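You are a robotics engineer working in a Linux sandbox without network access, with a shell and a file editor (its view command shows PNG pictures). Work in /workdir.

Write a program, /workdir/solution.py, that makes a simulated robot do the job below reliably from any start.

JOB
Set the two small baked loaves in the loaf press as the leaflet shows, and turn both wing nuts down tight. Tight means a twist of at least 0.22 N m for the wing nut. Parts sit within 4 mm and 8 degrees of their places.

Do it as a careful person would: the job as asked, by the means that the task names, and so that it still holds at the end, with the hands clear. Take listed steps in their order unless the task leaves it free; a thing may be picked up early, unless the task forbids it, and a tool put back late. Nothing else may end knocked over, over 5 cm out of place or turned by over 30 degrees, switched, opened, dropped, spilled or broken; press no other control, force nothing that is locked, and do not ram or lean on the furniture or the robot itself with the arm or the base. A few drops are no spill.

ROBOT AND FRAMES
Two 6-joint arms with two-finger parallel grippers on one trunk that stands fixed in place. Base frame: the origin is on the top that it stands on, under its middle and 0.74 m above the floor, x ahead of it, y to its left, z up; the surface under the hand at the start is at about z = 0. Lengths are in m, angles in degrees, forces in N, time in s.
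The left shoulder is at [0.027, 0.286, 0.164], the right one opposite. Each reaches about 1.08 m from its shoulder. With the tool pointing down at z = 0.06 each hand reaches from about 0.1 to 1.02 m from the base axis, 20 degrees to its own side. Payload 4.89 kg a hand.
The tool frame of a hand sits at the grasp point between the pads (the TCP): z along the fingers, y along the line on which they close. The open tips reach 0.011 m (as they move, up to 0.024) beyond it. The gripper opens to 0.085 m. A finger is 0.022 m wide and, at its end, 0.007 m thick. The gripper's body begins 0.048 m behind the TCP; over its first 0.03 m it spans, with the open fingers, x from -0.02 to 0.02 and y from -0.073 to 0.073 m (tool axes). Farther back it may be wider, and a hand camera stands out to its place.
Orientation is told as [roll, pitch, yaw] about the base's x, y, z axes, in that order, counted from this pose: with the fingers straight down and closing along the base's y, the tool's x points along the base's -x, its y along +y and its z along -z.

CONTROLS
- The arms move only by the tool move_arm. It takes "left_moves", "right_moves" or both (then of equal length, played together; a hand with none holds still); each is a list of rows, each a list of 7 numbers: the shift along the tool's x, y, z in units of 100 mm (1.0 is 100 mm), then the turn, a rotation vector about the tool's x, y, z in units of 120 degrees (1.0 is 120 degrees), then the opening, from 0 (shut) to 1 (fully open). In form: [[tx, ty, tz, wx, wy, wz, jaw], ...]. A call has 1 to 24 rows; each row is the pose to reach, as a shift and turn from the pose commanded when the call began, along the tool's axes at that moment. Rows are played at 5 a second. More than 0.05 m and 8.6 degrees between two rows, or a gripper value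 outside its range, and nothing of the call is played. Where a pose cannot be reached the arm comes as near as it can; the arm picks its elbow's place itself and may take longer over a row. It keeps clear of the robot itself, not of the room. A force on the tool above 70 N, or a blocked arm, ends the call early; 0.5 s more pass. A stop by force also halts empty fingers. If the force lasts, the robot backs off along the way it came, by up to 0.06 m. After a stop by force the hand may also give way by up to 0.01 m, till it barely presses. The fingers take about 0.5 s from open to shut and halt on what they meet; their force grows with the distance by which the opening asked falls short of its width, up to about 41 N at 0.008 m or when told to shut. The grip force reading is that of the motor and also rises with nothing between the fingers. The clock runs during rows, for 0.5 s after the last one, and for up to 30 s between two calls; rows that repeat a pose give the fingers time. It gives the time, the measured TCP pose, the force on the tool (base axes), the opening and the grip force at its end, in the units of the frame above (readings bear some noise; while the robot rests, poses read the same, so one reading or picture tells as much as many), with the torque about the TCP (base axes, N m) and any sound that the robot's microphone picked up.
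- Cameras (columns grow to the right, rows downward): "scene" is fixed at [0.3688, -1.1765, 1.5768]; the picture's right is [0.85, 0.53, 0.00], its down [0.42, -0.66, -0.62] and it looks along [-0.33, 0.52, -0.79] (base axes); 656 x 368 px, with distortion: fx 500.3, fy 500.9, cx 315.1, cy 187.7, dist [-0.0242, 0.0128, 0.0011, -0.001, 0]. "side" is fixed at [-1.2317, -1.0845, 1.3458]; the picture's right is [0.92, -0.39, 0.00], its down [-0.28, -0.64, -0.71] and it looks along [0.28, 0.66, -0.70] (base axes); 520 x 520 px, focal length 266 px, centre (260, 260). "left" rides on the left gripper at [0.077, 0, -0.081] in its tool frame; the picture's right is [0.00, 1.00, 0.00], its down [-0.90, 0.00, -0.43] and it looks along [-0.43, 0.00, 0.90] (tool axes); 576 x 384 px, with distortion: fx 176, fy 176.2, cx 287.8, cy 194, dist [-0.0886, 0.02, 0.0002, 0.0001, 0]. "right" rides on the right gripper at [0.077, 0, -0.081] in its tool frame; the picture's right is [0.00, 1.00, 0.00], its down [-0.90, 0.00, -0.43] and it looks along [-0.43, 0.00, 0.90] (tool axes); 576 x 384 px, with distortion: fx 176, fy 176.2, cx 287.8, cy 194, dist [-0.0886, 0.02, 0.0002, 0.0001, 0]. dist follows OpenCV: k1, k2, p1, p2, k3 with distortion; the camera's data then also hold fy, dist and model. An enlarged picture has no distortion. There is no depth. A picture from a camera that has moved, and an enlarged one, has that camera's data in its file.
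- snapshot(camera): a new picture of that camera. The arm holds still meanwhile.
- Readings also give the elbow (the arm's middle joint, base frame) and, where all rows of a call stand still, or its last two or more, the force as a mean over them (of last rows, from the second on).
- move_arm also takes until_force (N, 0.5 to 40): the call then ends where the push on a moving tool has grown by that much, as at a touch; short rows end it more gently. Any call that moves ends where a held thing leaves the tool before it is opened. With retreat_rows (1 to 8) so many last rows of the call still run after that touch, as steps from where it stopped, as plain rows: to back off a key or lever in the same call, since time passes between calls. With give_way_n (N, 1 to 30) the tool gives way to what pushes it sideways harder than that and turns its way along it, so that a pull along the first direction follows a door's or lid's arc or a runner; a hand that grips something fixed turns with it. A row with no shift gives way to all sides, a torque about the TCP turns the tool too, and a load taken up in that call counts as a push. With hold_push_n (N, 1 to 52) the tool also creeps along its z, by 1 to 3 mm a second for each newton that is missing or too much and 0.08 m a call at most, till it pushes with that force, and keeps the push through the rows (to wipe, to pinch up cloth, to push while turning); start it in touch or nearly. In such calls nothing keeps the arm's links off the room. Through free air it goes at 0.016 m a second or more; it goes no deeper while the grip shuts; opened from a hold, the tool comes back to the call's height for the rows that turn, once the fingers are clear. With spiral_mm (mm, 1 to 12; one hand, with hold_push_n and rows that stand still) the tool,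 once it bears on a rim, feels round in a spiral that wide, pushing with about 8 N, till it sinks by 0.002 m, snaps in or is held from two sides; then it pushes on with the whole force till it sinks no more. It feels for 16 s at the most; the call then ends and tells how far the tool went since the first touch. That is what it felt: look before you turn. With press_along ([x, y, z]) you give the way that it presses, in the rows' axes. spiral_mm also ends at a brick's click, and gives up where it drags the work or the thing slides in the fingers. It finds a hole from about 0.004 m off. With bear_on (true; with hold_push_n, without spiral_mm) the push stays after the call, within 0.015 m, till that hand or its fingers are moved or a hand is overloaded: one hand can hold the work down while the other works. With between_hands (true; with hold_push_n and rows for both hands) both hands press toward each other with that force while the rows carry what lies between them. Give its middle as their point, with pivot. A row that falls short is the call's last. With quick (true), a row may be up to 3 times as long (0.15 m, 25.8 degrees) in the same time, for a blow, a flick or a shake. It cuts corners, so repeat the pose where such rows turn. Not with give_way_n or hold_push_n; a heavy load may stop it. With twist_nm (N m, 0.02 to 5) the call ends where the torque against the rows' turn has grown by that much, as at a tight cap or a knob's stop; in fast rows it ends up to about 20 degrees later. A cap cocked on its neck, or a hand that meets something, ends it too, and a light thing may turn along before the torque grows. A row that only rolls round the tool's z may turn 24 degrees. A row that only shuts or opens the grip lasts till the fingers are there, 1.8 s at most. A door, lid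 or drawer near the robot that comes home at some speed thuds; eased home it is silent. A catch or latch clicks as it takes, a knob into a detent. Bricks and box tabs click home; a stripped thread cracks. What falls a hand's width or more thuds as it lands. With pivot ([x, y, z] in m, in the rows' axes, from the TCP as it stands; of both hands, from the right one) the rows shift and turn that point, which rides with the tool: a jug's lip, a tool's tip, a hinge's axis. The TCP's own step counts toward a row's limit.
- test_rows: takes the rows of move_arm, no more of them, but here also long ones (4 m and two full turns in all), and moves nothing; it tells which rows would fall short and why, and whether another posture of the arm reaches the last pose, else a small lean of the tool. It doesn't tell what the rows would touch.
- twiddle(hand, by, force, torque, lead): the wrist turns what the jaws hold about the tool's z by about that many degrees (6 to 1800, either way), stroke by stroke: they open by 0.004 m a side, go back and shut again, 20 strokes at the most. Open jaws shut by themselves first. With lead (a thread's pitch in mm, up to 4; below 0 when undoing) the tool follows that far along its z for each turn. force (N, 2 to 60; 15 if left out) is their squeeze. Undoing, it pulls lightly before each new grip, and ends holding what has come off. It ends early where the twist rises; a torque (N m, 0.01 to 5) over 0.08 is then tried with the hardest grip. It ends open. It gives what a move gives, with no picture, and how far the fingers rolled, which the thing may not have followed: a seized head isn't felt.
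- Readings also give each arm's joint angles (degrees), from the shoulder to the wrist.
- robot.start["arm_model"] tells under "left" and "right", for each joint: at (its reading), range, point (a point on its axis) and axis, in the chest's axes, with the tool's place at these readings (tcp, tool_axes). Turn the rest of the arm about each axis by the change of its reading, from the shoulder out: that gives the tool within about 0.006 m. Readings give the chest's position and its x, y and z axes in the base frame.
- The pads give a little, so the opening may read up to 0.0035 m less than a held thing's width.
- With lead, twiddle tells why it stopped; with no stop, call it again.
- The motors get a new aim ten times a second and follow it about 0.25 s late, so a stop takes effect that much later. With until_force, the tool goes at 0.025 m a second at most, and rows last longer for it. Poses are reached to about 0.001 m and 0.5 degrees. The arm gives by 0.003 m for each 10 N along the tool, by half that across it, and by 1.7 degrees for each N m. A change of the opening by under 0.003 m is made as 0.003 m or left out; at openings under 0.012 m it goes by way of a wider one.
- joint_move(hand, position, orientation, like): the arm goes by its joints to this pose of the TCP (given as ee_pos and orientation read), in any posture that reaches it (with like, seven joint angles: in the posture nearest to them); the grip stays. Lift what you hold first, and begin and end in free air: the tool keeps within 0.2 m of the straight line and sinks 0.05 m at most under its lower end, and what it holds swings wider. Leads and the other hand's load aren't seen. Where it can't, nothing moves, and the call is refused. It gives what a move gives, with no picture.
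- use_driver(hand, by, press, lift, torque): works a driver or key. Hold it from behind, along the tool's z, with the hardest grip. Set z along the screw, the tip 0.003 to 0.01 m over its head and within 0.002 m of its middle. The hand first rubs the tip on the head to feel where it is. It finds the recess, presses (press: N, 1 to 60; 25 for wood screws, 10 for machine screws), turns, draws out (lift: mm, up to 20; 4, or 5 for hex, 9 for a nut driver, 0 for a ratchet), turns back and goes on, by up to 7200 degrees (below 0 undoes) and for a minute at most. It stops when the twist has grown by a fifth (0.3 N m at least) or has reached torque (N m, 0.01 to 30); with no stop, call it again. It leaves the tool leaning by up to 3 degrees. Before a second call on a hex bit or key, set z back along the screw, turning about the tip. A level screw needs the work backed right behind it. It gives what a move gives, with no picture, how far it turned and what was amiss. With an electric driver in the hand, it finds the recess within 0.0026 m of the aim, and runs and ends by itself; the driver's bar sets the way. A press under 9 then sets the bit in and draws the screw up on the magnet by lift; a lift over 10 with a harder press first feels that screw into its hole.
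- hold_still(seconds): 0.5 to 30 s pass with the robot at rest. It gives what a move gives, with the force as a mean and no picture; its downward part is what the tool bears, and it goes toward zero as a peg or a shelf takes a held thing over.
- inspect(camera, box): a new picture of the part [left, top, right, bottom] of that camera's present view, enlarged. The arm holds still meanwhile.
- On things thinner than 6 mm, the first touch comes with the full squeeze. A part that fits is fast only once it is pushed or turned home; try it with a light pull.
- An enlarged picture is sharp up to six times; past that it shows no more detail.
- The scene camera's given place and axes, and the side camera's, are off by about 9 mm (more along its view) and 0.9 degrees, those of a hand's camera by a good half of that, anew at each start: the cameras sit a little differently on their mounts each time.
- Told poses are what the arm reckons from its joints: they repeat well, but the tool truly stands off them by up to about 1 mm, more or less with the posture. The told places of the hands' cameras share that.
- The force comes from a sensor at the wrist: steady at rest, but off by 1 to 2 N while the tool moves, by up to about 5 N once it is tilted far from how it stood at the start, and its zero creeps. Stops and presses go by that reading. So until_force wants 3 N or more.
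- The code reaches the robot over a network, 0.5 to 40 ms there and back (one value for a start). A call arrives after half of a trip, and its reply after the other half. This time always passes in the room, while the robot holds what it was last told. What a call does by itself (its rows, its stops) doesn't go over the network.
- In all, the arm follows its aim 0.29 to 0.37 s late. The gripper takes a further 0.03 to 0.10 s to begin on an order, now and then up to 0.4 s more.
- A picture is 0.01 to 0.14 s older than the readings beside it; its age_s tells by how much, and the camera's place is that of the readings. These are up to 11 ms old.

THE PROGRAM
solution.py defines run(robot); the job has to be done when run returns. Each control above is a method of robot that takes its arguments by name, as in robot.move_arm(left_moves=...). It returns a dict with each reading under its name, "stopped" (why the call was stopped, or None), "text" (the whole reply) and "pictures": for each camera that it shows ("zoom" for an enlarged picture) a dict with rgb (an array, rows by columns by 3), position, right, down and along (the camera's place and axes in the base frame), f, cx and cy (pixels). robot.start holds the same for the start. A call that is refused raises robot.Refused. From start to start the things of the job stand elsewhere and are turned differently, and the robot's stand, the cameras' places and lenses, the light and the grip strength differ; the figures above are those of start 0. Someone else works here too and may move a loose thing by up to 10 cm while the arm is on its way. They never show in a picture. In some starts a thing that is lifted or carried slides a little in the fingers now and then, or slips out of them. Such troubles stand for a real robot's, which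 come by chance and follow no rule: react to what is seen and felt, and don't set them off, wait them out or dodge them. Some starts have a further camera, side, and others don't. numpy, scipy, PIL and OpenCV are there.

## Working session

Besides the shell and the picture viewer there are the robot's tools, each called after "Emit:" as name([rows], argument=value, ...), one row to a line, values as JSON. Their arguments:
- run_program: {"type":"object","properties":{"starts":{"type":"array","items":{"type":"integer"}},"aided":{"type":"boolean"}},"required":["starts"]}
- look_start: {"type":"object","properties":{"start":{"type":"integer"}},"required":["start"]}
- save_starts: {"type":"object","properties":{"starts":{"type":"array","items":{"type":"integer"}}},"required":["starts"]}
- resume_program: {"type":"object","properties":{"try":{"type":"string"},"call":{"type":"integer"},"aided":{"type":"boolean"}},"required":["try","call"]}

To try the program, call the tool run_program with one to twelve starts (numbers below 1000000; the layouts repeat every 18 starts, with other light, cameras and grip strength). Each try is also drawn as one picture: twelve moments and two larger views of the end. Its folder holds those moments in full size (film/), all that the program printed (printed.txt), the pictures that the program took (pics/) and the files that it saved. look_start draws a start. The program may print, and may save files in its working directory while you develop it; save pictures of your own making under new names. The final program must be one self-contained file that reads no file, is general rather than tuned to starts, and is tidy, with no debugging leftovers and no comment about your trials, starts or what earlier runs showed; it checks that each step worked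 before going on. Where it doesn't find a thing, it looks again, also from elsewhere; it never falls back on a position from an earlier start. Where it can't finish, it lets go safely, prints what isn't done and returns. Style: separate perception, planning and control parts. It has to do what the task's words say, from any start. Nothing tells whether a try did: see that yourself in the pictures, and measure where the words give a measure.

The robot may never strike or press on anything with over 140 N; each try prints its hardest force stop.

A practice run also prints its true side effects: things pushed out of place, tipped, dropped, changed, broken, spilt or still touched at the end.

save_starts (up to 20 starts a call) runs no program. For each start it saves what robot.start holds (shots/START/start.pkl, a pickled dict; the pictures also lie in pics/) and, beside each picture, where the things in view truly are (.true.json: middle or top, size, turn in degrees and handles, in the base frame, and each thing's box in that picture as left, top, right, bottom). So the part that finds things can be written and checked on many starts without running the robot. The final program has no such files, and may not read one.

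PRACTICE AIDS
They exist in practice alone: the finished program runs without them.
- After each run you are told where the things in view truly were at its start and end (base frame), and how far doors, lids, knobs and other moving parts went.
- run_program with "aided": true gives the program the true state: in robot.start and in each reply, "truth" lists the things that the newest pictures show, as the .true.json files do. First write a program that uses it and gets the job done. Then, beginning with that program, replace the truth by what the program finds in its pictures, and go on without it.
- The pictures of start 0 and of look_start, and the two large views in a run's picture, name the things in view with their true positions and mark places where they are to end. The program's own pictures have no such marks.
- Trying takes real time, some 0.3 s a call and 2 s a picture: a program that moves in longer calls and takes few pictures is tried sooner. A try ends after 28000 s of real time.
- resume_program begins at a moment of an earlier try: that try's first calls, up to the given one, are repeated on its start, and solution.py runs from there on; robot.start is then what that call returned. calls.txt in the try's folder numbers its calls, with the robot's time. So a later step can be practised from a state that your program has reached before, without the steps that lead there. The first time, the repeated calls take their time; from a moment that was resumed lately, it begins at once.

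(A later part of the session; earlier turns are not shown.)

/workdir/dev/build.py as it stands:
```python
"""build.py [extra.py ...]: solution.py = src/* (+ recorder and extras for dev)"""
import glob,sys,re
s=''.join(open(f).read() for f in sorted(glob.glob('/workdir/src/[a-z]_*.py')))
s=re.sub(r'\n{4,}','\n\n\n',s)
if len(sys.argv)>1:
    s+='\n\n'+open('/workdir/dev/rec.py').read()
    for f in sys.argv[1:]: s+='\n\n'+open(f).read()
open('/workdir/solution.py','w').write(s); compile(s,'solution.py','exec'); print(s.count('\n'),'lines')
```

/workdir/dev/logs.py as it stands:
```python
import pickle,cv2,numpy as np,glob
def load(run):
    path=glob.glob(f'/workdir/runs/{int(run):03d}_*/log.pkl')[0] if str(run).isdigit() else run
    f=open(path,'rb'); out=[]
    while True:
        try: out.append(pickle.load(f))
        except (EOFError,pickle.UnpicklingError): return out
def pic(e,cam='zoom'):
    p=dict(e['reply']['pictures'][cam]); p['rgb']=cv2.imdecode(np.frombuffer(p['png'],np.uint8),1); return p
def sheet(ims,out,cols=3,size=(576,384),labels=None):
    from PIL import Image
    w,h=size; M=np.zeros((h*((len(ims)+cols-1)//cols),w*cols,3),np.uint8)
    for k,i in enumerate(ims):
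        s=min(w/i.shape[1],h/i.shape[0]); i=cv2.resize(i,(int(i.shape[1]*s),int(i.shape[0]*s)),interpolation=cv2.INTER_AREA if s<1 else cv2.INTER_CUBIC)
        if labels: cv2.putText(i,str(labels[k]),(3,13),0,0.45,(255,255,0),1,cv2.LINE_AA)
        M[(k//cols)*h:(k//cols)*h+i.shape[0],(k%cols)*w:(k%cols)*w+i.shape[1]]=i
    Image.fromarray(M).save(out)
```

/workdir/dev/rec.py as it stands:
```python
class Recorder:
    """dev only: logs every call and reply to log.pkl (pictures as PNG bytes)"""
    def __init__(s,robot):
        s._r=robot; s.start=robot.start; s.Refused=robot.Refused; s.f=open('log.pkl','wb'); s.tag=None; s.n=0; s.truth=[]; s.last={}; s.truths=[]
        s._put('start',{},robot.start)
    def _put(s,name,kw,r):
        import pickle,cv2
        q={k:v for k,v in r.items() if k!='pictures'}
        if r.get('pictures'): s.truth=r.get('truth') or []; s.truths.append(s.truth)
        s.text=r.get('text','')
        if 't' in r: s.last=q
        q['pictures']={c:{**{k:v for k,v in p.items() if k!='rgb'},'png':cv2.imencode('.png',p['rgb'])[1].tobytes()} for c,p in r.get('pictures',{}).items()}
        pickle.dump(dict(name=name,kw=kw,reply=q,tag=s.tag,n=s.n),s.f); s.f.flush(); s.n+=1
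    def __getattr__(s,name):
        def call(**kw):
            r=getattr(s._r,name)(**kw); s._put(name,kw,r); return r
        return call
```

Emit:
run_program(starts=[203,208,209], aided=true)

```text
start 203: the program ran to its end; ended at 1537 s after 1757 calls; force stops 0; side effects: none; picture: runs/043_start203/film.png
truly, at the start (base frame, m): press base middle [0.237, 0.091, 0.08], turned -90.0 degrees; press bar middle [0.338, 0.092, 0.019], turned -90.0 degrees; press mould middle [0.478, 0.376, 0.035], turned -82.0 degrees; small baked loaf middle [0.316, -0.206, 0.032], turned 128.0 degrees; pressing plate middle [0.415, -0.063, 0.027], turned -90.0 degrees; wooden spacer middle [0.176, 0.465, 0.015], turned 7.0 degrees; black washer middle [0.411, 0.232, 0.022], turned -90.0 degrees; press mould middle [0.307, 0.409, 0.039], turned 47.0 degrees; small baked loaf middle [0.197, -0.159, 0.032], turned 127.0 degrees; pressing plate middle [0.47, -0.21, 0.025], turned 147.0 degrees; black washer middle [0.411, 0.177, 0.022], turned -90.0 degrees; wing nut middle [0.411, 0.112, 0.023], turned -90.0 degrees; wing nut middle [0.329, -0.084, 0.021], turned -65.0 degrees; loaf press leaflet middle [0.575, 0.095, 0.133], turned -90.0 degrees; green board middle [0.307, 0.091, 0.013], turned -90.0 degrees
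truly, at the end (base frame, m): press base middle [0.239, 0.094, 0.08], turned -89.0 degrees; press bar middle [0.238, 0.094, 0.119], turned -89.0 degrees; press mould middle [0.24, 0.042, 0.057], turned 91.0 degrees; small baked loaf middle [0.24, 0.146, 0.054], turned 91.0 degrees; pressing plate middle [0.238, 0.147, 0.088], turned -89.0 degrees; wooden spacer middle [0.24, 0.042, 0.097], turned -126.0 degrees; black washer middle [0.237, 0.219, 0.128], turned -95.0 degrees; press mould middle [0.238, 0.146, 0.057], turned -89.0 degrees; small baked loaf middle [0.242, 0.044, 0.054], turned -89.0 degrees; pressing plate middle [0.24, 0.042, 0.088], turned 91.0 degrees; wooden spacer middle [0.239, 0.146, 0.097], turned -174.0 degrees; wing nut middle [0.236, 0.219, 0.141], turned -147.0 degrees; wing nut middle [0.241, -0.031, 0.141], turned -8.0 degrees
Setback: the right camera's views are too bright, so the left hand goes on alone.
Setback: a spacer is not between the fingers.
Setback: a bar is not between the fingers.
The loaves are in the press, and both wing nuts are tight.

start 208: the program ran to its end; ended at 1206 s after 867 calls; force stops 0; side effects: none; picture: runs/043_start208/film.png
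truly, at the start (base frame, m): press base middle [0.295, 0.045, 0.08], turned -90.0 degrees; press bar middle [0.397, 0.045, 0.019], turned -90.0 degrees; press mould middle [0.505, 0.373, 0.039], turned 114.0 degrees; small baked loaf middle [0.373, -0.257, 0.032], turned 84.0 degrees; pressing plate middle [0.473, -0.11, 0.027], turned -90.0 degrees; wooden spacer middle [0.212, 0.367, 0.027], turned 84.0 degrees; black washer middle [0.47, 0.185, 0.022], turned -90.0 degrees; press mould middle [0.366, 0.316, 0.039], turned -139.0 degrees; small baked loaf middle [0.214, -0.165, 0.032], turned -63.0 degrees; pressing plate middle [0.498, -0.246, 0.027], turned -128.0 degrees; wooden spacer middle [0.233, 0.308, 0.027], turned 159.0 degrees; black washer middle [0.47, 0.13, 0.022], turned -90.0 degrees; wing nut middle [0.459, 0.047, 0.021], turned 163.0 degrees; wing nut middle [0.454, -0.011, 0.021], turned -168.0 degrees; loaf press leaflet middle [0.625, 0.045, 0.133], turned -90.0 degrees; green board middle [0.365, 0.045, 0.013], turned -90.0 degrees
truly, at the end (base frame, m): press base middle [0.295, 0.042, 0.08], turned -90.0 degrees; press bar middle [0.295, 0.042, 0.119], turned -90.0 degrees; press mould middle [0.295, 0.094, 0.057], turned 90.0 degrees; small baked loaf middle [0.293, 0.093, 0.054], turned -90.0 degrees; pressing plate middle [0.295, 0.093, 0.089], turned -90.0 degrees; wooden spacer middle [0.295, 0.093, 0.097], turned 89.0 degrees; black washer middle [0.295, 0.167, 0.128], turned -81.0 degrees; press mould middle [0.294, -0.009, 0.057], turned -90.0 degrees; small baked loaf middle [0.293, -0.008, 0.054], turned -89.0 degrees; pressing plate middle [0.294, -0.009, 0.089], turned -90.0 degrees; wooden spacer middle [0.294,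 -0.008, 0.097], turned 107.0 degrees; black washer middle [0.294, -0.082, 0.128], turned -100.0 degrees; wing nut middle [0.296, 0.167, 0.141], turned -61.0 degrees; wing nut middle [0.294, -0.083, 0.141], turned -100.0 degrees
Setback: the left camera's views are too bright, so the right hand goes on alone.
Setback: a spacer is not where it was.
The loaves are in the press, and both wing nuts are tight.

start 209: the program ran to its end; ended at 1163 s after 858 calls; force stops 0; side effects: none; picture: runs/043_start209/film.png
truly, at the start (base frame, m): press base middle [0.245, 0.095, 0.08], turned -90.0 degrees; press bar middle [0.347, 0.095, 0.019], turned -90.0 degrees; press mould middle [0.426, 0.385, 0.039], turned -143.0 degrees; small baked loaf middle [0.334, -0.179, 0.032], turned 59.0 degrees; pressing plate middle [0.423, -0.06, 0.027], turned -90.0 degrees; wooden spacer middle [0.192, 0.277, 0.027], turned -43.0 degrees; black washer middle [0.42, 0.235, 0.022], turned -90.0 degrees; press mould middle [0.301, 0.377, 0.039], turned -71.0 degrees; small baked loaf middle [0.246, -0.111, 0.032], turned 74.0 degrees; pressing plate middle [0.454, -0.199, 0.027], turned 104.0 degrees; wooden spacer middle [0.187, 0.382, 0.027], turned -30.0 degrees; black washer middle [0.42, 0.18, 0.022], turned -90.0 degrees; wing nut middle [0.405, 0.015, 0.021], turned 30.0 degrees; wing nut middle [0.358, 0.286, 0.021], turned -114.0 degrees; loaf press leaflet middle [0.578, 0.101, 0.133], turned -89.0 degrees; green board middle [0.315, 0.095, 0.013], turned -90.0 degrees
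truly, at the end (base frame, m): press base middle [0.246, 0.095, 0.08], turned -90.0 degrees; press bar middle [0.246, 0.094, 0.119], turned -90.0 degrees; press mould middle [0.247, 0.043, 0.057], turned -90.0 degrees; small baked loaf middle [0.248, 0.043, 0.054], turned 91.0 degrees; pressing plate middle [0.246, 0.145, 0.089], turned -90.0 degrees; black washer middle [0.245, 0.22, 0.128], turned -79.0 degrees; press mould middle [0.246, 0.146, 0.057], turned -90.0 degrees; small baked loaf middle [0.247, 0.145, 0.054], turned 90.0 degrees; pressing plate middle [0.247, 0.043, 0.089], turned -90.0 degrees; wooden spacer middle [0.246, 0.145, 0.097], turned 25.0 degrees; black washer middle [0.247, -0.03, 0.128], turned -99.0 degrees; wing nut middle [0.246, -0.03, 0.141], turned -76.0 degrees; wing nut middle [0.246, 0.22, 0.141], turned -110.0 degrees
Setback: the left camera's views are too bright, so the right hand goes on alone.
Setback: a bar is not between the fingers.
The loaves are in the press, and both wing nuts are tight.
```

```bash
cd /workdir; grep -a -n "PICK\|SEARCH\|>>>\|REFRESH\|found\|END\|GONE\|EXAM\|lost" runs/043_start203/notes.txt | cut -c1-170; grep -a -c "cannot play" runs/043_start203/notes.txt; grep -a "cannot play" runs/043_start203/notes.txt | cut -c1-200 | awk 'NR%60==1'; tail -n1 runs/043_start20[89]/notes.txt
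```

```text
1:   25 #35 >>> Setback: the right camera's views are too bright, so the left hand goes on alone.
3:   84 #97 PICK wing nut left [329.2 -83.3  20.4] cost 0.0+1.2+3.5 tilt 0/64 STAGE
16:  157 #132 PICK mould left [307.3 409.7  38.7] cost 0.0+0.0+0.1 tilt 1/0 
32:  199 #173 PICK mould left [478.  376.8  34. ] cost 0.0+0.2+0.1 tilt 16/0 
46:  240 #206 PICK loaf left [ 196.1 -158.8   30.8] cost 0.0+0.9+1.0 tilt 30/30 
64:  276 #242 PICK loaf left [ 315.9 -205.3   31.2] cost 0.0+1.0+1.1 tilt 30/30 
82:  309 #277 PICK plate left [415.4 -62.4  26.5] cost 0.0+0.2+0.1 tilt 0/0 
98:  344 #308 PICK plate left [ 470.5 -209.5   24.9] cost 0.0+0.5+0.1 tilt 13/0 
114:  379 #338 SEARCH spacer None
115:  379 #338 REFRESH
123:  413 #377   lost []
124:  413 #377   EXAMINE [176.  464.7  15.7] err[ 0.  -0.3  0.7] yaw0.0 tilt89.5/90
125:  444 #403   found [176.1 464.8  14.5] err[ 0.1 -0.2 -0.5] yaw0.0 tilt89.9/90
464:  444 #716 PICK spacer left [176.1 464.8  14.5] cost 3.0+1.8+0.1 tilt 44/15 STAGE
475:  513 #742 PICK spacer left [251.1 372.2  27.6] cost 0.3+1.3+1.4 tilt 45/45 
481:  537 #759 >>> Setback: a spacer is not between the fingers.
482:  540 #762 SEARCH spacer [342.4 202.  156.7]
488:  550 #778   EXAMINE [238.7 256.5  28. ] err[-0.3 -0.5  1. ] yaw0.0 tilt89.8/90
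489:  567 #802   found [238.4 256.6  27.4] err[-0.6 -0.4  0.4] yaw0.0 tilt89.1/90
828:  567 #1115 PICK spacer left [133.3 307.8  15.1] cost 9.9+1.2+1.0 tilt 40/40 STAGE
839:  637 #1141 SEARCH spacer [220.6 361.7  27. ]
841:  648 #1157   EXAMINE [220.6 361.5  27. ] err[0.6 0.5 0. ] yaw0.0 tilt0.1/0
842:  667 #1182   found [220.5 361.4  27. ] err[ 0.5  0.4 -0. ] yaw0.0 tilt0.0/0
843:  667 #1183 PICK spacer left [220.5 361.4  27. ] cost 0.0+0.2+0.2 tilt 15/15 
859:  701 #1214 PICK spacer left [238.4 256.6  27.4] cost 9.2+0.6+0.1 tilt 0/3 STAGE
870:  743 #1240 SEARCH spacer [271.6 331.8  27.7]
872:  752 #1256   EXAMINE [269.5 331.9  28. ] err[-0.5 -0.1  1. ] yaw0.0 tilt89.8/90
873:  770 #1280   found [269.4 331.9  27.6] err[-0.6 -0.1  0.6] yaw0.0 tilt89.2/90
874:  770 #1281 PICK spacer left [269.4 331.9  27.6] cost 0.0+1.9+1.4 tilt 46/45 
890:  816 #1315 PICK bar left [338.6  92.1  19.2] cost 0.0+0.1+0.1 tilt 0/0 
895:  833 #1328 >>> Setback: a bar is not between the fingers.
896:  836 #1331 SEARCH bar [338.5  91.7  39.4]
902:  845 #1347   EXAMINE [340.2  92.2  19. ] err[ 0.2  0.2 -0. ] yaw-0.3 tilt0.1/0
907:  861 #1371   found [340.1  92.1  19. ] err[ 0.1  0.1 -0. ] yaw-0.3 tilt0.1/0
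908:  861 #1372 PICK bar left [340.1  92.1  19. ] cost 0.0+0.1+0.1 tilt 0/0 
924:  896 #1403 PICK washer left [410.6 232.3  21.7] cost 0.0+0.0+0.0 tilt 0/0 
940:  930 #1434 PICK washer left [411.  177.5  21.6] cost 0.0+0.1+0.2 tilt 0/0 
956:  962 #1465 PICK wing nut left [411.4 112.5  22.5] cost 0.0+0.1+0.0 tilt 0/0 
972:  994 #1496 PICK wing nut left [ 336.4 -104.4   22.3] cost 0.0+0.3+0.2 tilt 0/0 
1267: 1525 #1749 >>> The loaves are in the press, and both wing nuts are tight.
1268: 1537 #1758 END real 1323
624
  444 #404   cannot play left hand would fall short: row 8, 9, 10 (row 8: the arm would meet the robot's body; short by 0.004 m and 3.0 degrees; another posture of the arm rea
  444 #464   cannot play left hand would fall short: row 8, 9, 10 (row 8: the arm would meet the robot's body; short by 0.004 m and 3.0 degrees; another posture of the arm rea
  444 #524   cannot play left hand would fall short: row 8, 9, 10, 22, 23, 24 (row 8: the arm would meet the robot's body; short by 0.004 m and 3.0 degrees; another posture of
  444 #584   cannot play left hand would fall short: row 8, 9, 10 (row 8: the arm would meet the robot's body; short by 0.004 m and 3.0 degrees; another posture of the arm rea
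  444 #644   cannot play left hand would fall short: row 8, 9, 10 (row 8: the arm would meet the robot's body; short by 0.004 m and 3.0 degrees; another posture of the arm rea
  444 #704   cannot play left hand would fall short: row 8, 9, 10 (row 8: the arm would meet the robot's body; short by 0.004 m and 3.0 degrees; another posture of the arm rea
  567 #851   cannot play left hand would fall short: row 9, 10, 11, 12 (row 9: the arm would meet the robot's body; short by 0.055 m and 0.0 degrees; another posture of the ar
  567 #911   cannot play left hand would fall short: row 9, 10, 11, 12 (row 9: the arm would meet the robot's body; short by 0.055 m and 0.0 degrees; another posture of the ar
  567 #971   cannot play left hand would fall short: row 9, 10, 11, 12 (row 9: the arm would meet the robot's body; short by 0.055 m and 0.0 degrees; another posture of the ar
  567 #1031   cannot play left hand would fall short: row 9, 10, 11, 12 (row 9: the arm would meet the robot's body; short by 0.055 m and 0.0 degrees; another posture of the ar
  567 #1091   cannot play left hand would fall short: row 9, 10, 11, 12 (row 9: the arm would meet the robot's body; short by 0.055 m and 0.0 degrees; another posture of the ar
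==> runs/043_start208/notes.txt <==
 1206 #868 END real 906

==> runs/043_start209/notes.txt <==
 1163 #859 END real 849
```

View /workdir/runs/043_start203/film.png

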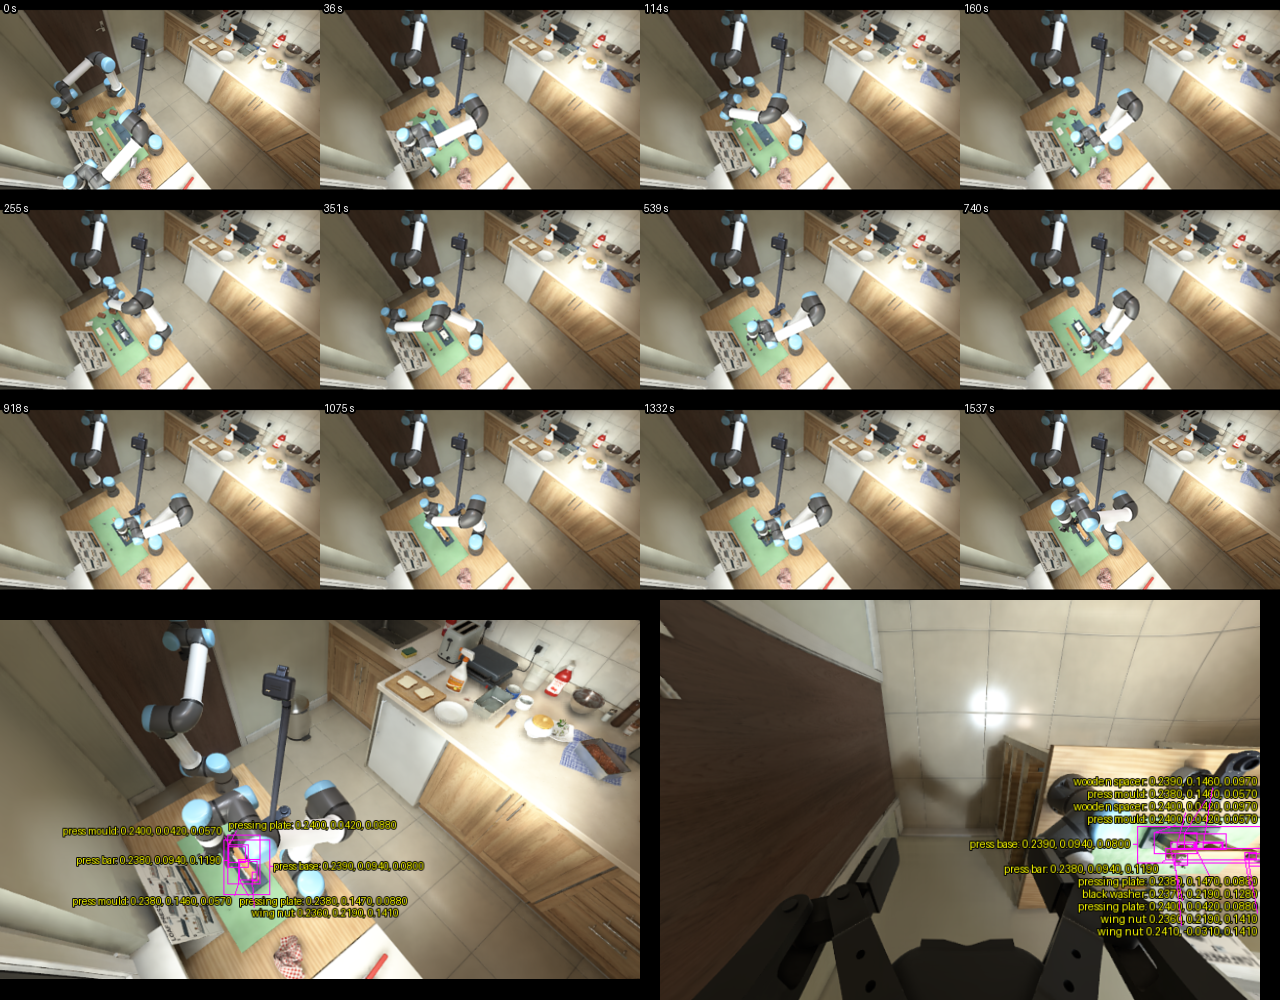

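```bash
cd /workdir && python3 dev/build.py && rm -rf /tmp/src044 && cp -r src /tmp/src044 && cp solution.py /tmp/solution044.py
```

```text
3056 lines
```

Emit:
run_program(starts=[212,213,214,215,216,217,218,219,220,221,222,223], aided=false)

```text
start 212: the simulator could not run this start; take another

start 213: the program ran to its end; ended at 1576 s after 921 calls; force stops 0; side effects: none; picture: runs/044_start213/film.png
truly, at the start (base frame, m): press base middle [0.181, 0.026, 0.076], turned -70.0 degrees; press bar middle [0.397, 0.045, 0.019], turned -90.0 degrees; press mould middle [0.403, 0.4, 0.036], turned 173.0 degrees; small baked loaf middle [0.385, -0.275, 0.032], turned 71.0 degrees; pressing plate middle [0.396, -0.151, 0.027], turned -8.0 degrees; wooden spacer middle [0.184, 0.364, 0.015], turned -94.0 degrees; black washer middle [0.47, 0.185, 0.022], turned -90.0 degrees; press mould middle [0.436, 0.28, 0.039], turned -150.0 degrees; small baked loaf middle [0.193, -0.227, 0.029], turned 32.0 degrees; pressing plate middle [0.555, -0.279, 0.015], turned 81.0 degrees; wooden spacer middle [0.28, 0.252, 0.027], turned -142.0 degrees; black washer middle [0.47, 0.13, 0.022], turned -90.0 degrees; wing nut middle [0.327, 0.02, 0.021], turned -178.0 degrees; wing nut middle [0.348, 0.127, 0.021], turned 86.0 degrees; loaf press leaflet middle [0.626, 0.065, 0.133], turned -90.0 degrees; green board middle [0.365, 0.045, 0.013], turned -90.0 degrees
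truly, at the end (base frame, m): press base middle [0.251, 0.014, 0.08], turned -90.0 degrees; press bar middle [0.251, 0.015, 0.119], turned -90.0 degrees; press mould middle [0.252, -0.038, 0.057], turned 90.0 degrees; small baked loaf middle [0.253, -0.038, 0.054], turned 89.0 degrees; pressing plate middle [0.253, 0.064, 0.088], turned 90.0 degrees; wooden spacer middle [0.253, -0.038, 0.097], turned -128.0 degrees; black washer middle [0.251, 0.139, 0.128], turned -108.0 degrees; press mould middle [0.252, 0.065, 0.057], turned 90.0 degrees; small baked loaf middle [0.251, 0.064, 0.054], turned -88.0 degrees; pressing plate middle [0.252, -0.038, 0.088], turned 90.0 degrees; wooden spacer middle [0.253, 0.064, 0.097], turned 178.0 degrees; black washer middle [0.252, -0.11, 0.128], turned -129.0 degrees; wing nut middle [0.251, -0.111, 0.141], turned -148.0 degrees; wing nut middle [0.251, 0.139, 0.141], turned 14.0 degrees
Setback: a wing nut is not yet tight.
The loaves are in the press, and both wing nuts are tight.

start 214: the program ran to its end; ended at 1925 s after 1127 calls; force stops 0; side effects: none; picture: runs/044_start214/film.png
truly, at the start (base frame, m): press base middle [0.225, 0.046, 0.08], turned -114.0 degrees; press bar middle [0.397, 0.045, 0.019], turned -90.0 degrees; press mould middle [0.487, 0.347, 0.039], turned -88.0 degrees; small baked loaf middle [0.38, -0.195, 0.032], turned -87.0 degrees; pressing plate middle [0.473, -0.11, 0.027], turned -90.0 degrees; wooden spacer middle [0.221, 0.275, 0.027], turned 51.0 degrees; black washer middle [0.47, 0.185, 0.022], turned -90.0 degrees; press mould middle [0.361, 0.359, 0.039], turned -165.0 degrees; small baked loaf middle [0.223, -0.234, 0.032], turned -55.0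 degrees; pressing plate middle [0.545, -0.296, 0.021], turned 45.0 degrees; wooden spacer middle [0.194, 0.366, 0.015], turned 21.0 degrees; black washer middle [0.47, 0.13, 0.022], turned -90.0 degrees; wing nut middle [0.479, 0.078, 0.021], turned 83.0 degrees; wing nut middle [0.47, -0.011, 0.023], turned -90.0 degrees; loaf press leaflet middle [0.625, 0.045, 0.133], turned -90.0 degrees; green board middle [0.365, 0.045, 0.013], turned -90.0 degrees
truly, at the end (base frame, m): press base middle [0.265, 0.034, 0.08], turned -96.0 degrees; press bar middle [0.265, 0.034, 0.119], turned -96.0 degrees; press mould middle [0.259, -0.018, 0.057], turned 84.0 degrees; small baked loaf middle [0.258, -0.017, 0.054], turned 83.0 degrees; pressing plate middle [0.271, 0.086, 0.089], turned -96.0 degrees; black washer middle [0.278, 0.158, 0.128], turned -99.0 degrees; press mould middle [0.271, 0.086, 0.057], turned 84.0 degrees; small baked loaf middle [0.271, 0.084, 0.054], turned 84.0 degrees; pressing plate middle [0.261, -0.019, 0.089], turned 84.0 degrees; wooden spacer middle [0.262, -0.019, 0.097], turned 162.0 degrees; black washer middle [0.252, -0.09, 0.128], turned -128.0 degrees; wing nut middle [0.252, -0.09, 0.141], turned -173.0 degrees; wing nut middle [0.278, 0.158, 0.141], turned -143.0 degrees
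Setback: the grip is too weak to lift a base.
Setback: a mould is not between the fingers.
Setback: a mould is not between the fingers.
Setback: a mould is not where it was.
Setback: a loaf is not between the fingers.
The loaves are in the press, and both wing nuts are tight.

start 215: the simulator could not run this start; take another

start 216: the program ran to its end; ended at 1464 s after 809 calls; force stops 0; side effects: none; picture: runs/044_start216/film.png
truly, at the start (base frame, m): press base middle [0.202, 0.012, 0.078], turned -99.0 degrees; press bar middle [0.397, 0.045, 0.019], turned -90.0 degrees; press mould middle [0.463, 0.392, 0.038], turned -85.0 degrees; small baked loaf middle [0.38, -0.195, 0.032], turned -87.0 degrees; pressing plate middle [0.461, -0.141, 0.027], turned -105.0 degrees; wooden spacer middle [0.215, 0.211, 0.027], turned 89.0 degrees; black washer middle [0.47, 0.185, 0.022], turned -90.0 degrees; press mould middle [0.401, 0.278, 0.039], turned 160.0 degrees; small baked loaf middle [0.272, -0.256, 0.032], turned 41.0 degrees; pressing plate middle [0.441, -0.301, 0.025], turned -53.0 degrees; wooden spacer middle [0.237, 0.354, 0.027], turned 123.0 degrees; black washer middle [0.47, 0.13, 0.022], turned -90.0 degrees; wing nut middle [0.47, 0.065, 0.023], turned -90.0 degrees; wing nut middle [0.439, 0.044, 0.02], turned -88.0 degrees; loaf press leaflet middle [0.626, 0.037, 0.133], turned -90.0 degrees; green board middle [0.365, 0.045, 0.013], turned -90.0 degrees
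truly, at the end (base frame, m): press base middle [0.251, 0.017, 0.08], turned -90.0 degrees; press bar middle [0.252, 0.018, 0.119], turned 90.0 degrees; press mould middle [0.252, -0.034, 0.057], turned 90.0 degrees; small baked loaf middle [0.252, 0.068, 0.054], turned -91.0 degrees; pressing plate middle [0.251, -0.034, 0.088], turned -91.0 degrees; wooden spacer middle [0.253, 0.067, 0.097], turned 67.0 degrees; black washer middle [0.252, 0.142, 0.128], turned -114.0 degrees; press mould middle [0.251, 0.068, 0.057], turned 90.0 degrees; small baked loaf middle [0.251, -0.033, 0.054], turned -91.0 degrees; pressing plate middle [0.252, 0.067, 0.088], turned 90.0 degrees; wooden spacer middle [0.252, -0.034, 0.097], turned 173.0 degrees; black washer middle [0.251, -0.107, 0.128], turned -129.0 degrees; wing nut middle [0.252, 0.142, 0.141], turned -148.0 degrees; wing nut middle [0.251, -0.108, 0.141], turned 91.0 degrees
The loaves are in the press, and both wing nuts are tight.

start 217: the simulator could not run this start; take another

start 218: the simulator could not run this start; take another

start 219: the program ran to its end; ended at 1600 s after 880 calls; force stops 0; side effects: none; picture: runs/044_start219/film.png
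truly, at the start (base frame, m): press base middle [0.192, 0.018, 0.077], turned -80.0 degrees; press bar middle [0.397, 0.045, 0.019], turned -90.0 degrees; press mould middle [0.477, 0.372, 0.039], turned -2.0 degrees; small baked loaf middle [0.38, -0.195, 0.032], turned -87.0 degrees; pressing plate middle [0.473, -0.11, 0.027], turned -90.0 degrees; wooden spacer middle [0.192, 0.235, 0.015], turned -66.0 degrees; black washer middle [0.47, 0.185, 0.022], turned -90.0 degrees; press mould middle [0.425, 0.281, 0.039], turned 15.0 degrees; small baked loaf middle [0.198, -0.184, 0.029], turned -158.0 degrees; pressing plate middle [0.453, -0.309, 0.024], turned -117.0 degrees; wooden spacer middle [0.18, 0.354, 0.015], turned -85.0 degrees; black washer middle [0.47, 0.13, 0.022], turned -90.0 degrees; wing nut middle [0.449, 0.063, 0.021], turned 104.0 degrees; wing nut middle [0.493, -0.038, 0.021], turned 137.0 degrees; loaf press leaflet middle [0.625, 0.045, 0.133], turned -90.0 degrees; green board middle [0.365, 0.045, 0.013], turned -90.0 degrees
truly, at the end (base frame, m): press base middle [0.248, 0.036, 0.08], turned -91.0 degrees; press bar middle [0.248, 0.036, 0.119], turned 89.0 degrees; press mould middle [0.249, 0.088, 0.057], turned -91.0 degrees; small baked loaf middle [0.25, 0.086, 0.054], turned -92.0 degrees; pressing plate middle [0.248, 0.086, 0.088], turned -91.0 degrees; black washer middle [0.25, 0.161, 0.128], turned -112.0 degrees; press mould middle [0.248, -0.015, 0.057], turned -91.0 degrees; small baked loaf middle [0.246, -0.015, 0.054], turned 89.0 degrees; pressing plate middle [0.248, -0.015, 0.088], turned -91.0 degrees; black washer middle [0.246, -0.088, 0.128], turned -134.0 degrees; wing nut middle [0.25, 0.161, 0.141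], turned -159.0 degrees; wing nut middle [0.246, -0.089, 0.141], turned 101.0 degrees
The loaves are in the press, and both wing nuts are tight.

start 220: the program ran to its end; ended at 1644 s after 926 calls; force stops 0; side effects: none; picture: runs/044_start220/film.png
truly, at the start (base frame, m): press base middle [0.252, -0.033, 0.08], turned -101.0 degrees; press bar middle [0.397, -0.005, 0.019], turned -90.0 degrees; press mould middle [0.503, 0.307, 0.039], turned 170.0 degrees; small baked loaf middle [0.498, -0.287, 0.032], turned -166.0 degrees; pressing plate middle [0.47, -0.085, 0.027], turned 71.0 degrees; wooden spacer middle [0.25, 0.31, 0.027], turned 110.0 degrees; black washer middle [0.47, 0.135, 0.022], turned -90.0 degrees; press mould middle [0.365, 0.267, 0.039], turned 86.0 degrees; small baked loaf middle [0.213, -0.288, 0.032], turned -72.0 degrees; pressing plate middle [0.4, -0.35, 0.026], turned 73.0 degrees; wooden spacer middle [0.192, 0.304, 0.02], turned 141.0 degrees; black washer middle [0.47, 0.08, 0.022], turned -90.0 degrees; wing nut middle [0.321, 0.161, 0.02], turned 43.0 degrees; wing nut middle [0.36, -0.041, 0.02], turned 90.0 degrees; loaf press leaflet middle [0.625, -0.005, 0.133], turned -90.0 degrees; green board middle [0.365, -0.005, 0.013], turned -90.0 degrees
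truly, at the end (base frame, m): press base middle [0.253, -0.034, 0.08], turned -101.0 degrees; press bar middle [0.254, -0.034, 0.119], turned -101.0 degrees; press mould middle [0.263, 0.017, 0.057], turned 79.0 degrees; small baked loaf middle [0.261, 0.016, 0.054], turned -101.0 degrees; pressing plate middle [0.245, -0.085, 0.088], turned 79.0 degrees; wooden spacer middle [0.262, 0.015, 0.097], turned 91.0 degrees; black washer middle [0.277, 0.088, 0.128], turned -107.0 degrees; press mould middle [0.243, -0.086, 0.057], turned -101.0 degrees; pressing plate middle [0.262, 0.015, 0.088], turned -101.0 degrees; black washer middle [0.229, -0.157, 0.128], turned -126.0 degrees; wing nut middle [0.277, 0.088, 0.141], turned -163.0 degrees; wing nut middle [0.228, -0.157, 0.141], turned -99.0 degrees
Setback: a plate is not where it was.
Setback: a spacer is not where it was.
The loaves are in the press, and both wing nuts are tight.

start 221: the program ran to its end; ended at 1585 s after 911 calls; force stops 0; side effects: none; picture: runs/044_start221/film.png
truly, at the start (base frame, m): press base middle [0.237, 0.091, 0.08], turned -90.0 degrees; press bar middle [0.338, 0.092, 0.019], turned -90.0 degrees; press mould middle [0.478, 0.376, 0.035], turned -82.0 degrees; small baked loaf middle [0.316, -0.206, 0.032], turned 128.0 degrees; pressing plate middle [0.415, -0.063, 0.027], turned -90.0 degrees; wooden spacer middle [0.176, 0.465, 0.015], turned 7.0 degrees; black washer middle [0.411, 0.232, 0.022], turned -90.0 degrees; press mould middle [0.307, 0.409, 0.039], turned 47.0 degrees; small baked loaf middle [0.197, -0.159, 0.032], turned 127.0 degrees; pressing plate middle [0.47, -0.21, 0.025], turned 147.0 degrees; black washer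 middle [0.411, 0.177, 0.022], turned -90.0 degrees; wing nut middle [0.411, 0.112, 0.023], turned -90.0 degrees; wing nut middle [0.329, -0.084, 0.021], turned -65.0 degrees; loaf press leaflet middle [0.575, 0.095, 0.133], turned -90.0 degrees
truly, at the end (base frame, m): press base middle [0.237, 0.092, 0.08], turned -90.0 degrees; press bar middle [0.237, 0.092, 0.119], turned -90.0 degrees; press mould middle [0.238, 0.04, 0.057], turned 90.0 degrees; small baked loaf middle [0.24, 0.039, 0.054], turned 91.0 degrees; pressing plate middle [0.238, 0.04, 0.088], turned -89.0 degrees; wooden spacer middle [0.238, 0.04, 0.097], turned -82.0 degrees; black washer middle [0.236, 0.216, 0.128], turned -102.0 degrees; press mould middle [0.236, 0.143, 0.057], turned -90.0 degrees; small baked loaf middle [0.236, 0.145, 0.054], turned 86.0 degrees; pressing plate middle [0.236, 0.142, 0.089], turned -90.0 degrees; wooden spacer middle [0.237, 0.142, 0.097], turned 8.0 degrees; black washer middle [0.238, -0.033, 0.128], turned -135.0 degrees; wing nut middle [0.236, 0.217, 0.141], turned -151.0 degrees; wing nut middle [0.237, -0.033, 0.141], turned -88.0 degrees
Setback: a wing nut is not yet tight.
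The loaves are in the press, and both wing nuts are tight.

start 222: the simulator could not run this start; take another

start 223: the program ran to its end; ended at 1671 s after 1014 calls; force stops 0; side effects: none; picture: runs/044_start223/film.png
truly, at the start (base frame, m): press base middle [0.195, -0.005, 0.08], turned -90.0 degrees; press bar middle [0.297, -0.005, 0.019], turned -90.0 degrees; press mould middle [0.406, 0.327, 0.039], turned 90.0 degrees; small baked loaf middle [0.35, -0.326, 0.032], turned 64.0 degrees; pressing plate middle [0.373, -0.16, 0.027], turned -90.0 degrees; wooden spacer middle [0.152, 0.334, 0.027], turned -136.0 degrees; black washer middle [0.37, 0.135, 0.022], turned -90.0 degrees; press mould middle [0.258, 0.228, 0.039], turned -66.0 degrees; small baked loaf middle [0.145, -0.243, 0.032], turned 137.0 degrees; pressing plate middle [0.462, -0.289, 0.021], turned -144.0 degrees; wooden spacer middle [0.093, 0.092, 0.02], turned -85.0 degrees; black washer middle [0.37, 0.08, 0.022], turned -90.0 degrees; wing nut middle [0.37, 0.015, 0.023], turned -90.0 degrees; wing nut middle [0.37, -0.061, 0.023], turned -90.0 degrees; loaf press leaflet middle [0.525, -0.005, 0.133], turned -90.0 degrees; green board middle [0.265, -0.005, 0.013], turned -90.0 degrees
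truly, at the end (base frame, m): press base middle [0.194, -0.004, 0.08], turned -90.0 degrees; press bar middle [0.194, -0.004, 0.119], turned -90.0 degrees; press mould middle [0.193, 0.047, 0.057], turned -89.0 degrees; small baked loaf middle [0.195, -0.056, 0.054], turned 91.0 degrees; pressing plate middle [0.194, 0.046, 0.088], turned -89.0 degrees; wooden spacer middle [0.193, 0.046, 0.097], turned -142.0 degrees; black washer middle [0.193, 0.12, 0.128], turned -117.0 degrees; press mould middle [0.195, -0.057, 0.057], turned -90.0 degrees; small baked loaf middle [0.192, 0.049, 0.054], turned 91.0 degrees; pressing plate middle [0.194, -0.057, 0.088], turned -90.0 degrees; wooden spacer middle [0.195, -0.057, 0.097], turned -101.0 degrees; black washer middle [0.194, -0.129, 0.128], turned -97.0 degrees; wing nut middle [0.193, 0.121, 0.141], turned -179.0 degrees; wing nut middle [0.194, -0.129, 0.141], turned -70.0 degrees
Setback: a spacer is not where it was.
Setback: a bar does not go into its place.
Setback: a bar does not go into its place.
Setback: a bar is not where it was.
The loaves are in the press, and both wing nuts are tight.
```

```bash
cd /workdir; free -m; uptime; df -h /workdir /tmp | cat; for s in 212 215 217 218 222; do echo $s $(ls runs/044_start$s 2>&1) $(ls runs/044_start$s/pics 2>/dev/null| wc -l); tail -n2 runs/044_start$s/calls.txt runs/044_start$s/printed.txt 2>/dev/null; done; ls runs/044_start219/film; python3 - <<'E'
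import sys,glob; sys.path.insert(0,'/workdir/dev')
from logs import *
ims=[];lab=[]
for r in ('044_start214','044_start219','044_start220','040_start201','040_start204','044_start223'):
    f=sorted(glob.glob(f'/workdir/runs/{r}/pics/*_zoom.png'),key=lambda x:int(x.split('/')[-1].split('_')[0]))
    for k in (-3,):
        ims.append(cv2.imread(f[k])[...,::-1].copy()); lab.append(r)
sheet(ims,'/tmp/s.png',cols=3,size=(480,320),labels=lab)
E
```

```text
               total        used        free      shared  buff/cache   available
Mem:            3984         414        3329          13         516        3570
Swap:              0           0           0
 18:30:14 up 19:27,  0 users,  load average: 0.03, 0.44, 2.34
Filesystem      Size  Used Avail Use% Mounted on
/dev/vda        252G   26G   56G  32% /
/dev/vda        252G   26G   56G  32% /
212 pics printed.txt solution.py 56
==> runs/044_start212/printed.txt <==
215 pics printed.txt solution.py 56
==> runs/044_start215/printed.txt <==
217 pics printed.txt solution.py 56
==> runs/044_start217/printed.txt <==
218 pics printed.txt solution.py 56
==> runs/044_start218/printed.txt <==
222 pics printed.txt solution.py 56
==> runs/044_start222/printed.txt <==
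00_0s.png
01_52s.png
02_93s.png
03_158s.png
04_245s.png
05_382s.png
06_533s.png
07_735s.png
08_930s.png
09_1150s.png
10_1352s.png
11_1600s.png
```

View /workdir/runs/044_start219/film.png

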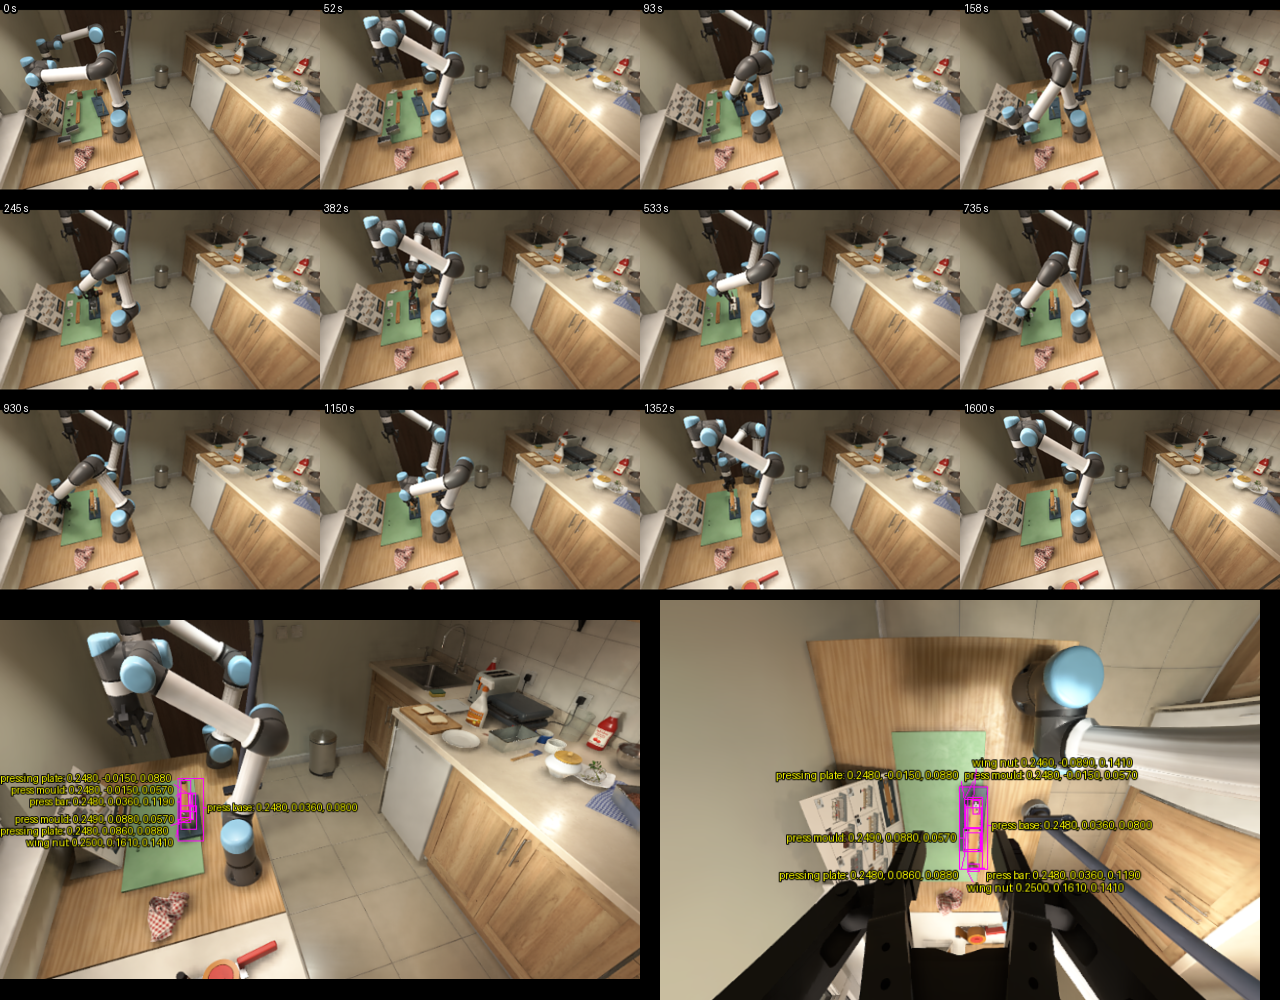

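```bash
cd /workdir && cmp solution.py /tmp/solution044.py && echo same; ls runs | tail -20; cat dev/fe.py; free -m; nproc
```

```text
same
040_start208
040_start209
040_start210
040_start211
041_start203
043_start203
043_start208
043_start209
044_start212
044_start213
044_start214
044_start215
044_start216
044_start217
044_start218
044_start219
044_start220
044_start221
044_start222
044_start223
"""fe.py [files or patterns]: replays the recorded finder calls and compares with the truth"""
exec(open('/workdir/dev/dv.py').read())
import pickle,time,os
NAMES={'base':'base','bar':'bar','mould':'mould','plate':'plate','loaf':'baked loaf','spacer':'spacer','washer':'washer','wing nut':'nut'}
KN={k.name:k for k in KINDS}
def records(path):
    f=open(path,'rb')
    while True:
        try: yield pickle.load(f)
        except Exception: return
def mkviews(r):
    out=[]
    for d in r['views']:
        rgb=cv2.imdecode(np.frombuffer(d['png'],np.uint8),1); h,w=rgb.shape[:2]
        v=View(rgb,d['f'],d['centre'],d['tool'],inverse(d['tool'])@d['camera'],np.unpackbits(d['filled'])[:h*w].reshape(h,w).astype(bool)); v.green=d['green']
        for sd,T in d['screens']:
            sh=Shape(1); sh.__dict__.update(sd); v.add_screen(sh,T)
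        out.append(v)
    return out
def mkscene(r):
    sc=Scene([np.array([0.06,0.42,0]),np.array([0.06,-0.42,0])],[EX*.6]); sc.board,sc.leaflet=r['board'],r['leaflet']; sc.wall=sc.board@WALL_BEHIND_BOARD
    sc.pegs=[Solid(F,PEG_SOLID.half,PEG_SOLID.radius) for F in r['pegs']]
    for t,(k,T,lost,placed,wanted) in zip(sc.things,r['things']): t.pose,t.lost,t.placed=T,lost,placed
    return sc,[t for t,e in zip(sc.things,r['things']) if e[4]]
def truth_of(r):
    tr={}
    for L in r['truths']:
        for t in L or ():
            for k,n in NAMES.items():
                if n in t['name'] and 'leaflet' not in t['name'] and not (k=='base' and 'base' not in t['name']):
                    tr[t['name'],tuple(np.round(t['centre'],2))]=(k,np.array(t['centre']),t['yaw'],t['tilt'])
    return tr
def report(sc,tr,things):
    bad=[]
    for t in things:
        c=[v for v in tr.values() if v[0]==t.kind.name]
        if t.lost: 
            free=[v for v in c if not any(np.linalg.norm(o.middle-v[1])<0.008 for o in sc.known() if o.kind is t.kind)]
            bad.append(f"LOST {t.kind.name} true "+' '.join(f"{(v[1]*1e3).round()} t{v[3]}" for v in free)); continue
        if not c: continue
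        v=min(c,key=lambda v:np.linalg.norm(t.middle-v[1])); e=(t.middle-v[1])*1e3
        tilt=angle(t.pose[:3,2],EZ); tt=v[3]
        if t.kind.flips: tilt,tt=min(tilt,180-tilt),min(tt,180-tt)
        if np.linalg.norm(e)>3.5 or abs(tilt-tt)>6: bad.append(f"OFF {t.kind.name} at {(t.middle*1e3).round()} e{e.round(1)} tilt {tilt:.0f}/{tt:.0f}")
    for a,b in itertools.combinations(sc.known(),2):
        if a.kind is b.kind and np.linalg.norm(a.middle-b.middle)<0.01: bad.append('TWIN '+a.kind.name)
    return bad
if __name__=='__main__' and 'fe.py' in sys.argv[0]:
    for pat in sys.argv[1:]:
        pat,_,only=pat.partition(':')
        for path in sorted(glob.glob(f'/workdir/data/*{pat}*.pkl')):
            for i,r in enumerate(records(path)):
                if only and not (only==r['who'] or only=='later' and r['who']!='survey' or str(i) in only.split(',')): continue
                sc,want=mkscene(r); views=mkviews(r); t0=time.time(); su=Surveyor(type('M',(),dict(load=None)),None,sc); was=[t.lost for t in sc.things]; P=[t.pose for t in sc.things]
                names=','.join(t.kind.name for t in want) if len(want)<3 else 'all'
                if os.environ.get('LIST'): print(os.path.basename(path),i,r['who'],names,len(views),[k for k,T,lost,p,w in r['things'] if lost] if len(want)<3 else ''); continue
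                su._find_lost(want,views,r['region'])
                print(os.path.basename(path)[:-4],i,r['who'],names,f'{time.time()-t0:.0f}s',report(sc,truth_of(r),list(dict.fromkeys(want))),['GONE '+t.kind.name+'?'*t.lost for t,w,p in zip(sc.things,was,P) if not w and (t.lost or t.pose is not p) and not t.placed] or '',flush=True)
               total        used        free      shared  buff/cache   available
Mem:            3984         420        3250          13         588        3563
Swap:              0           0           0
2
```

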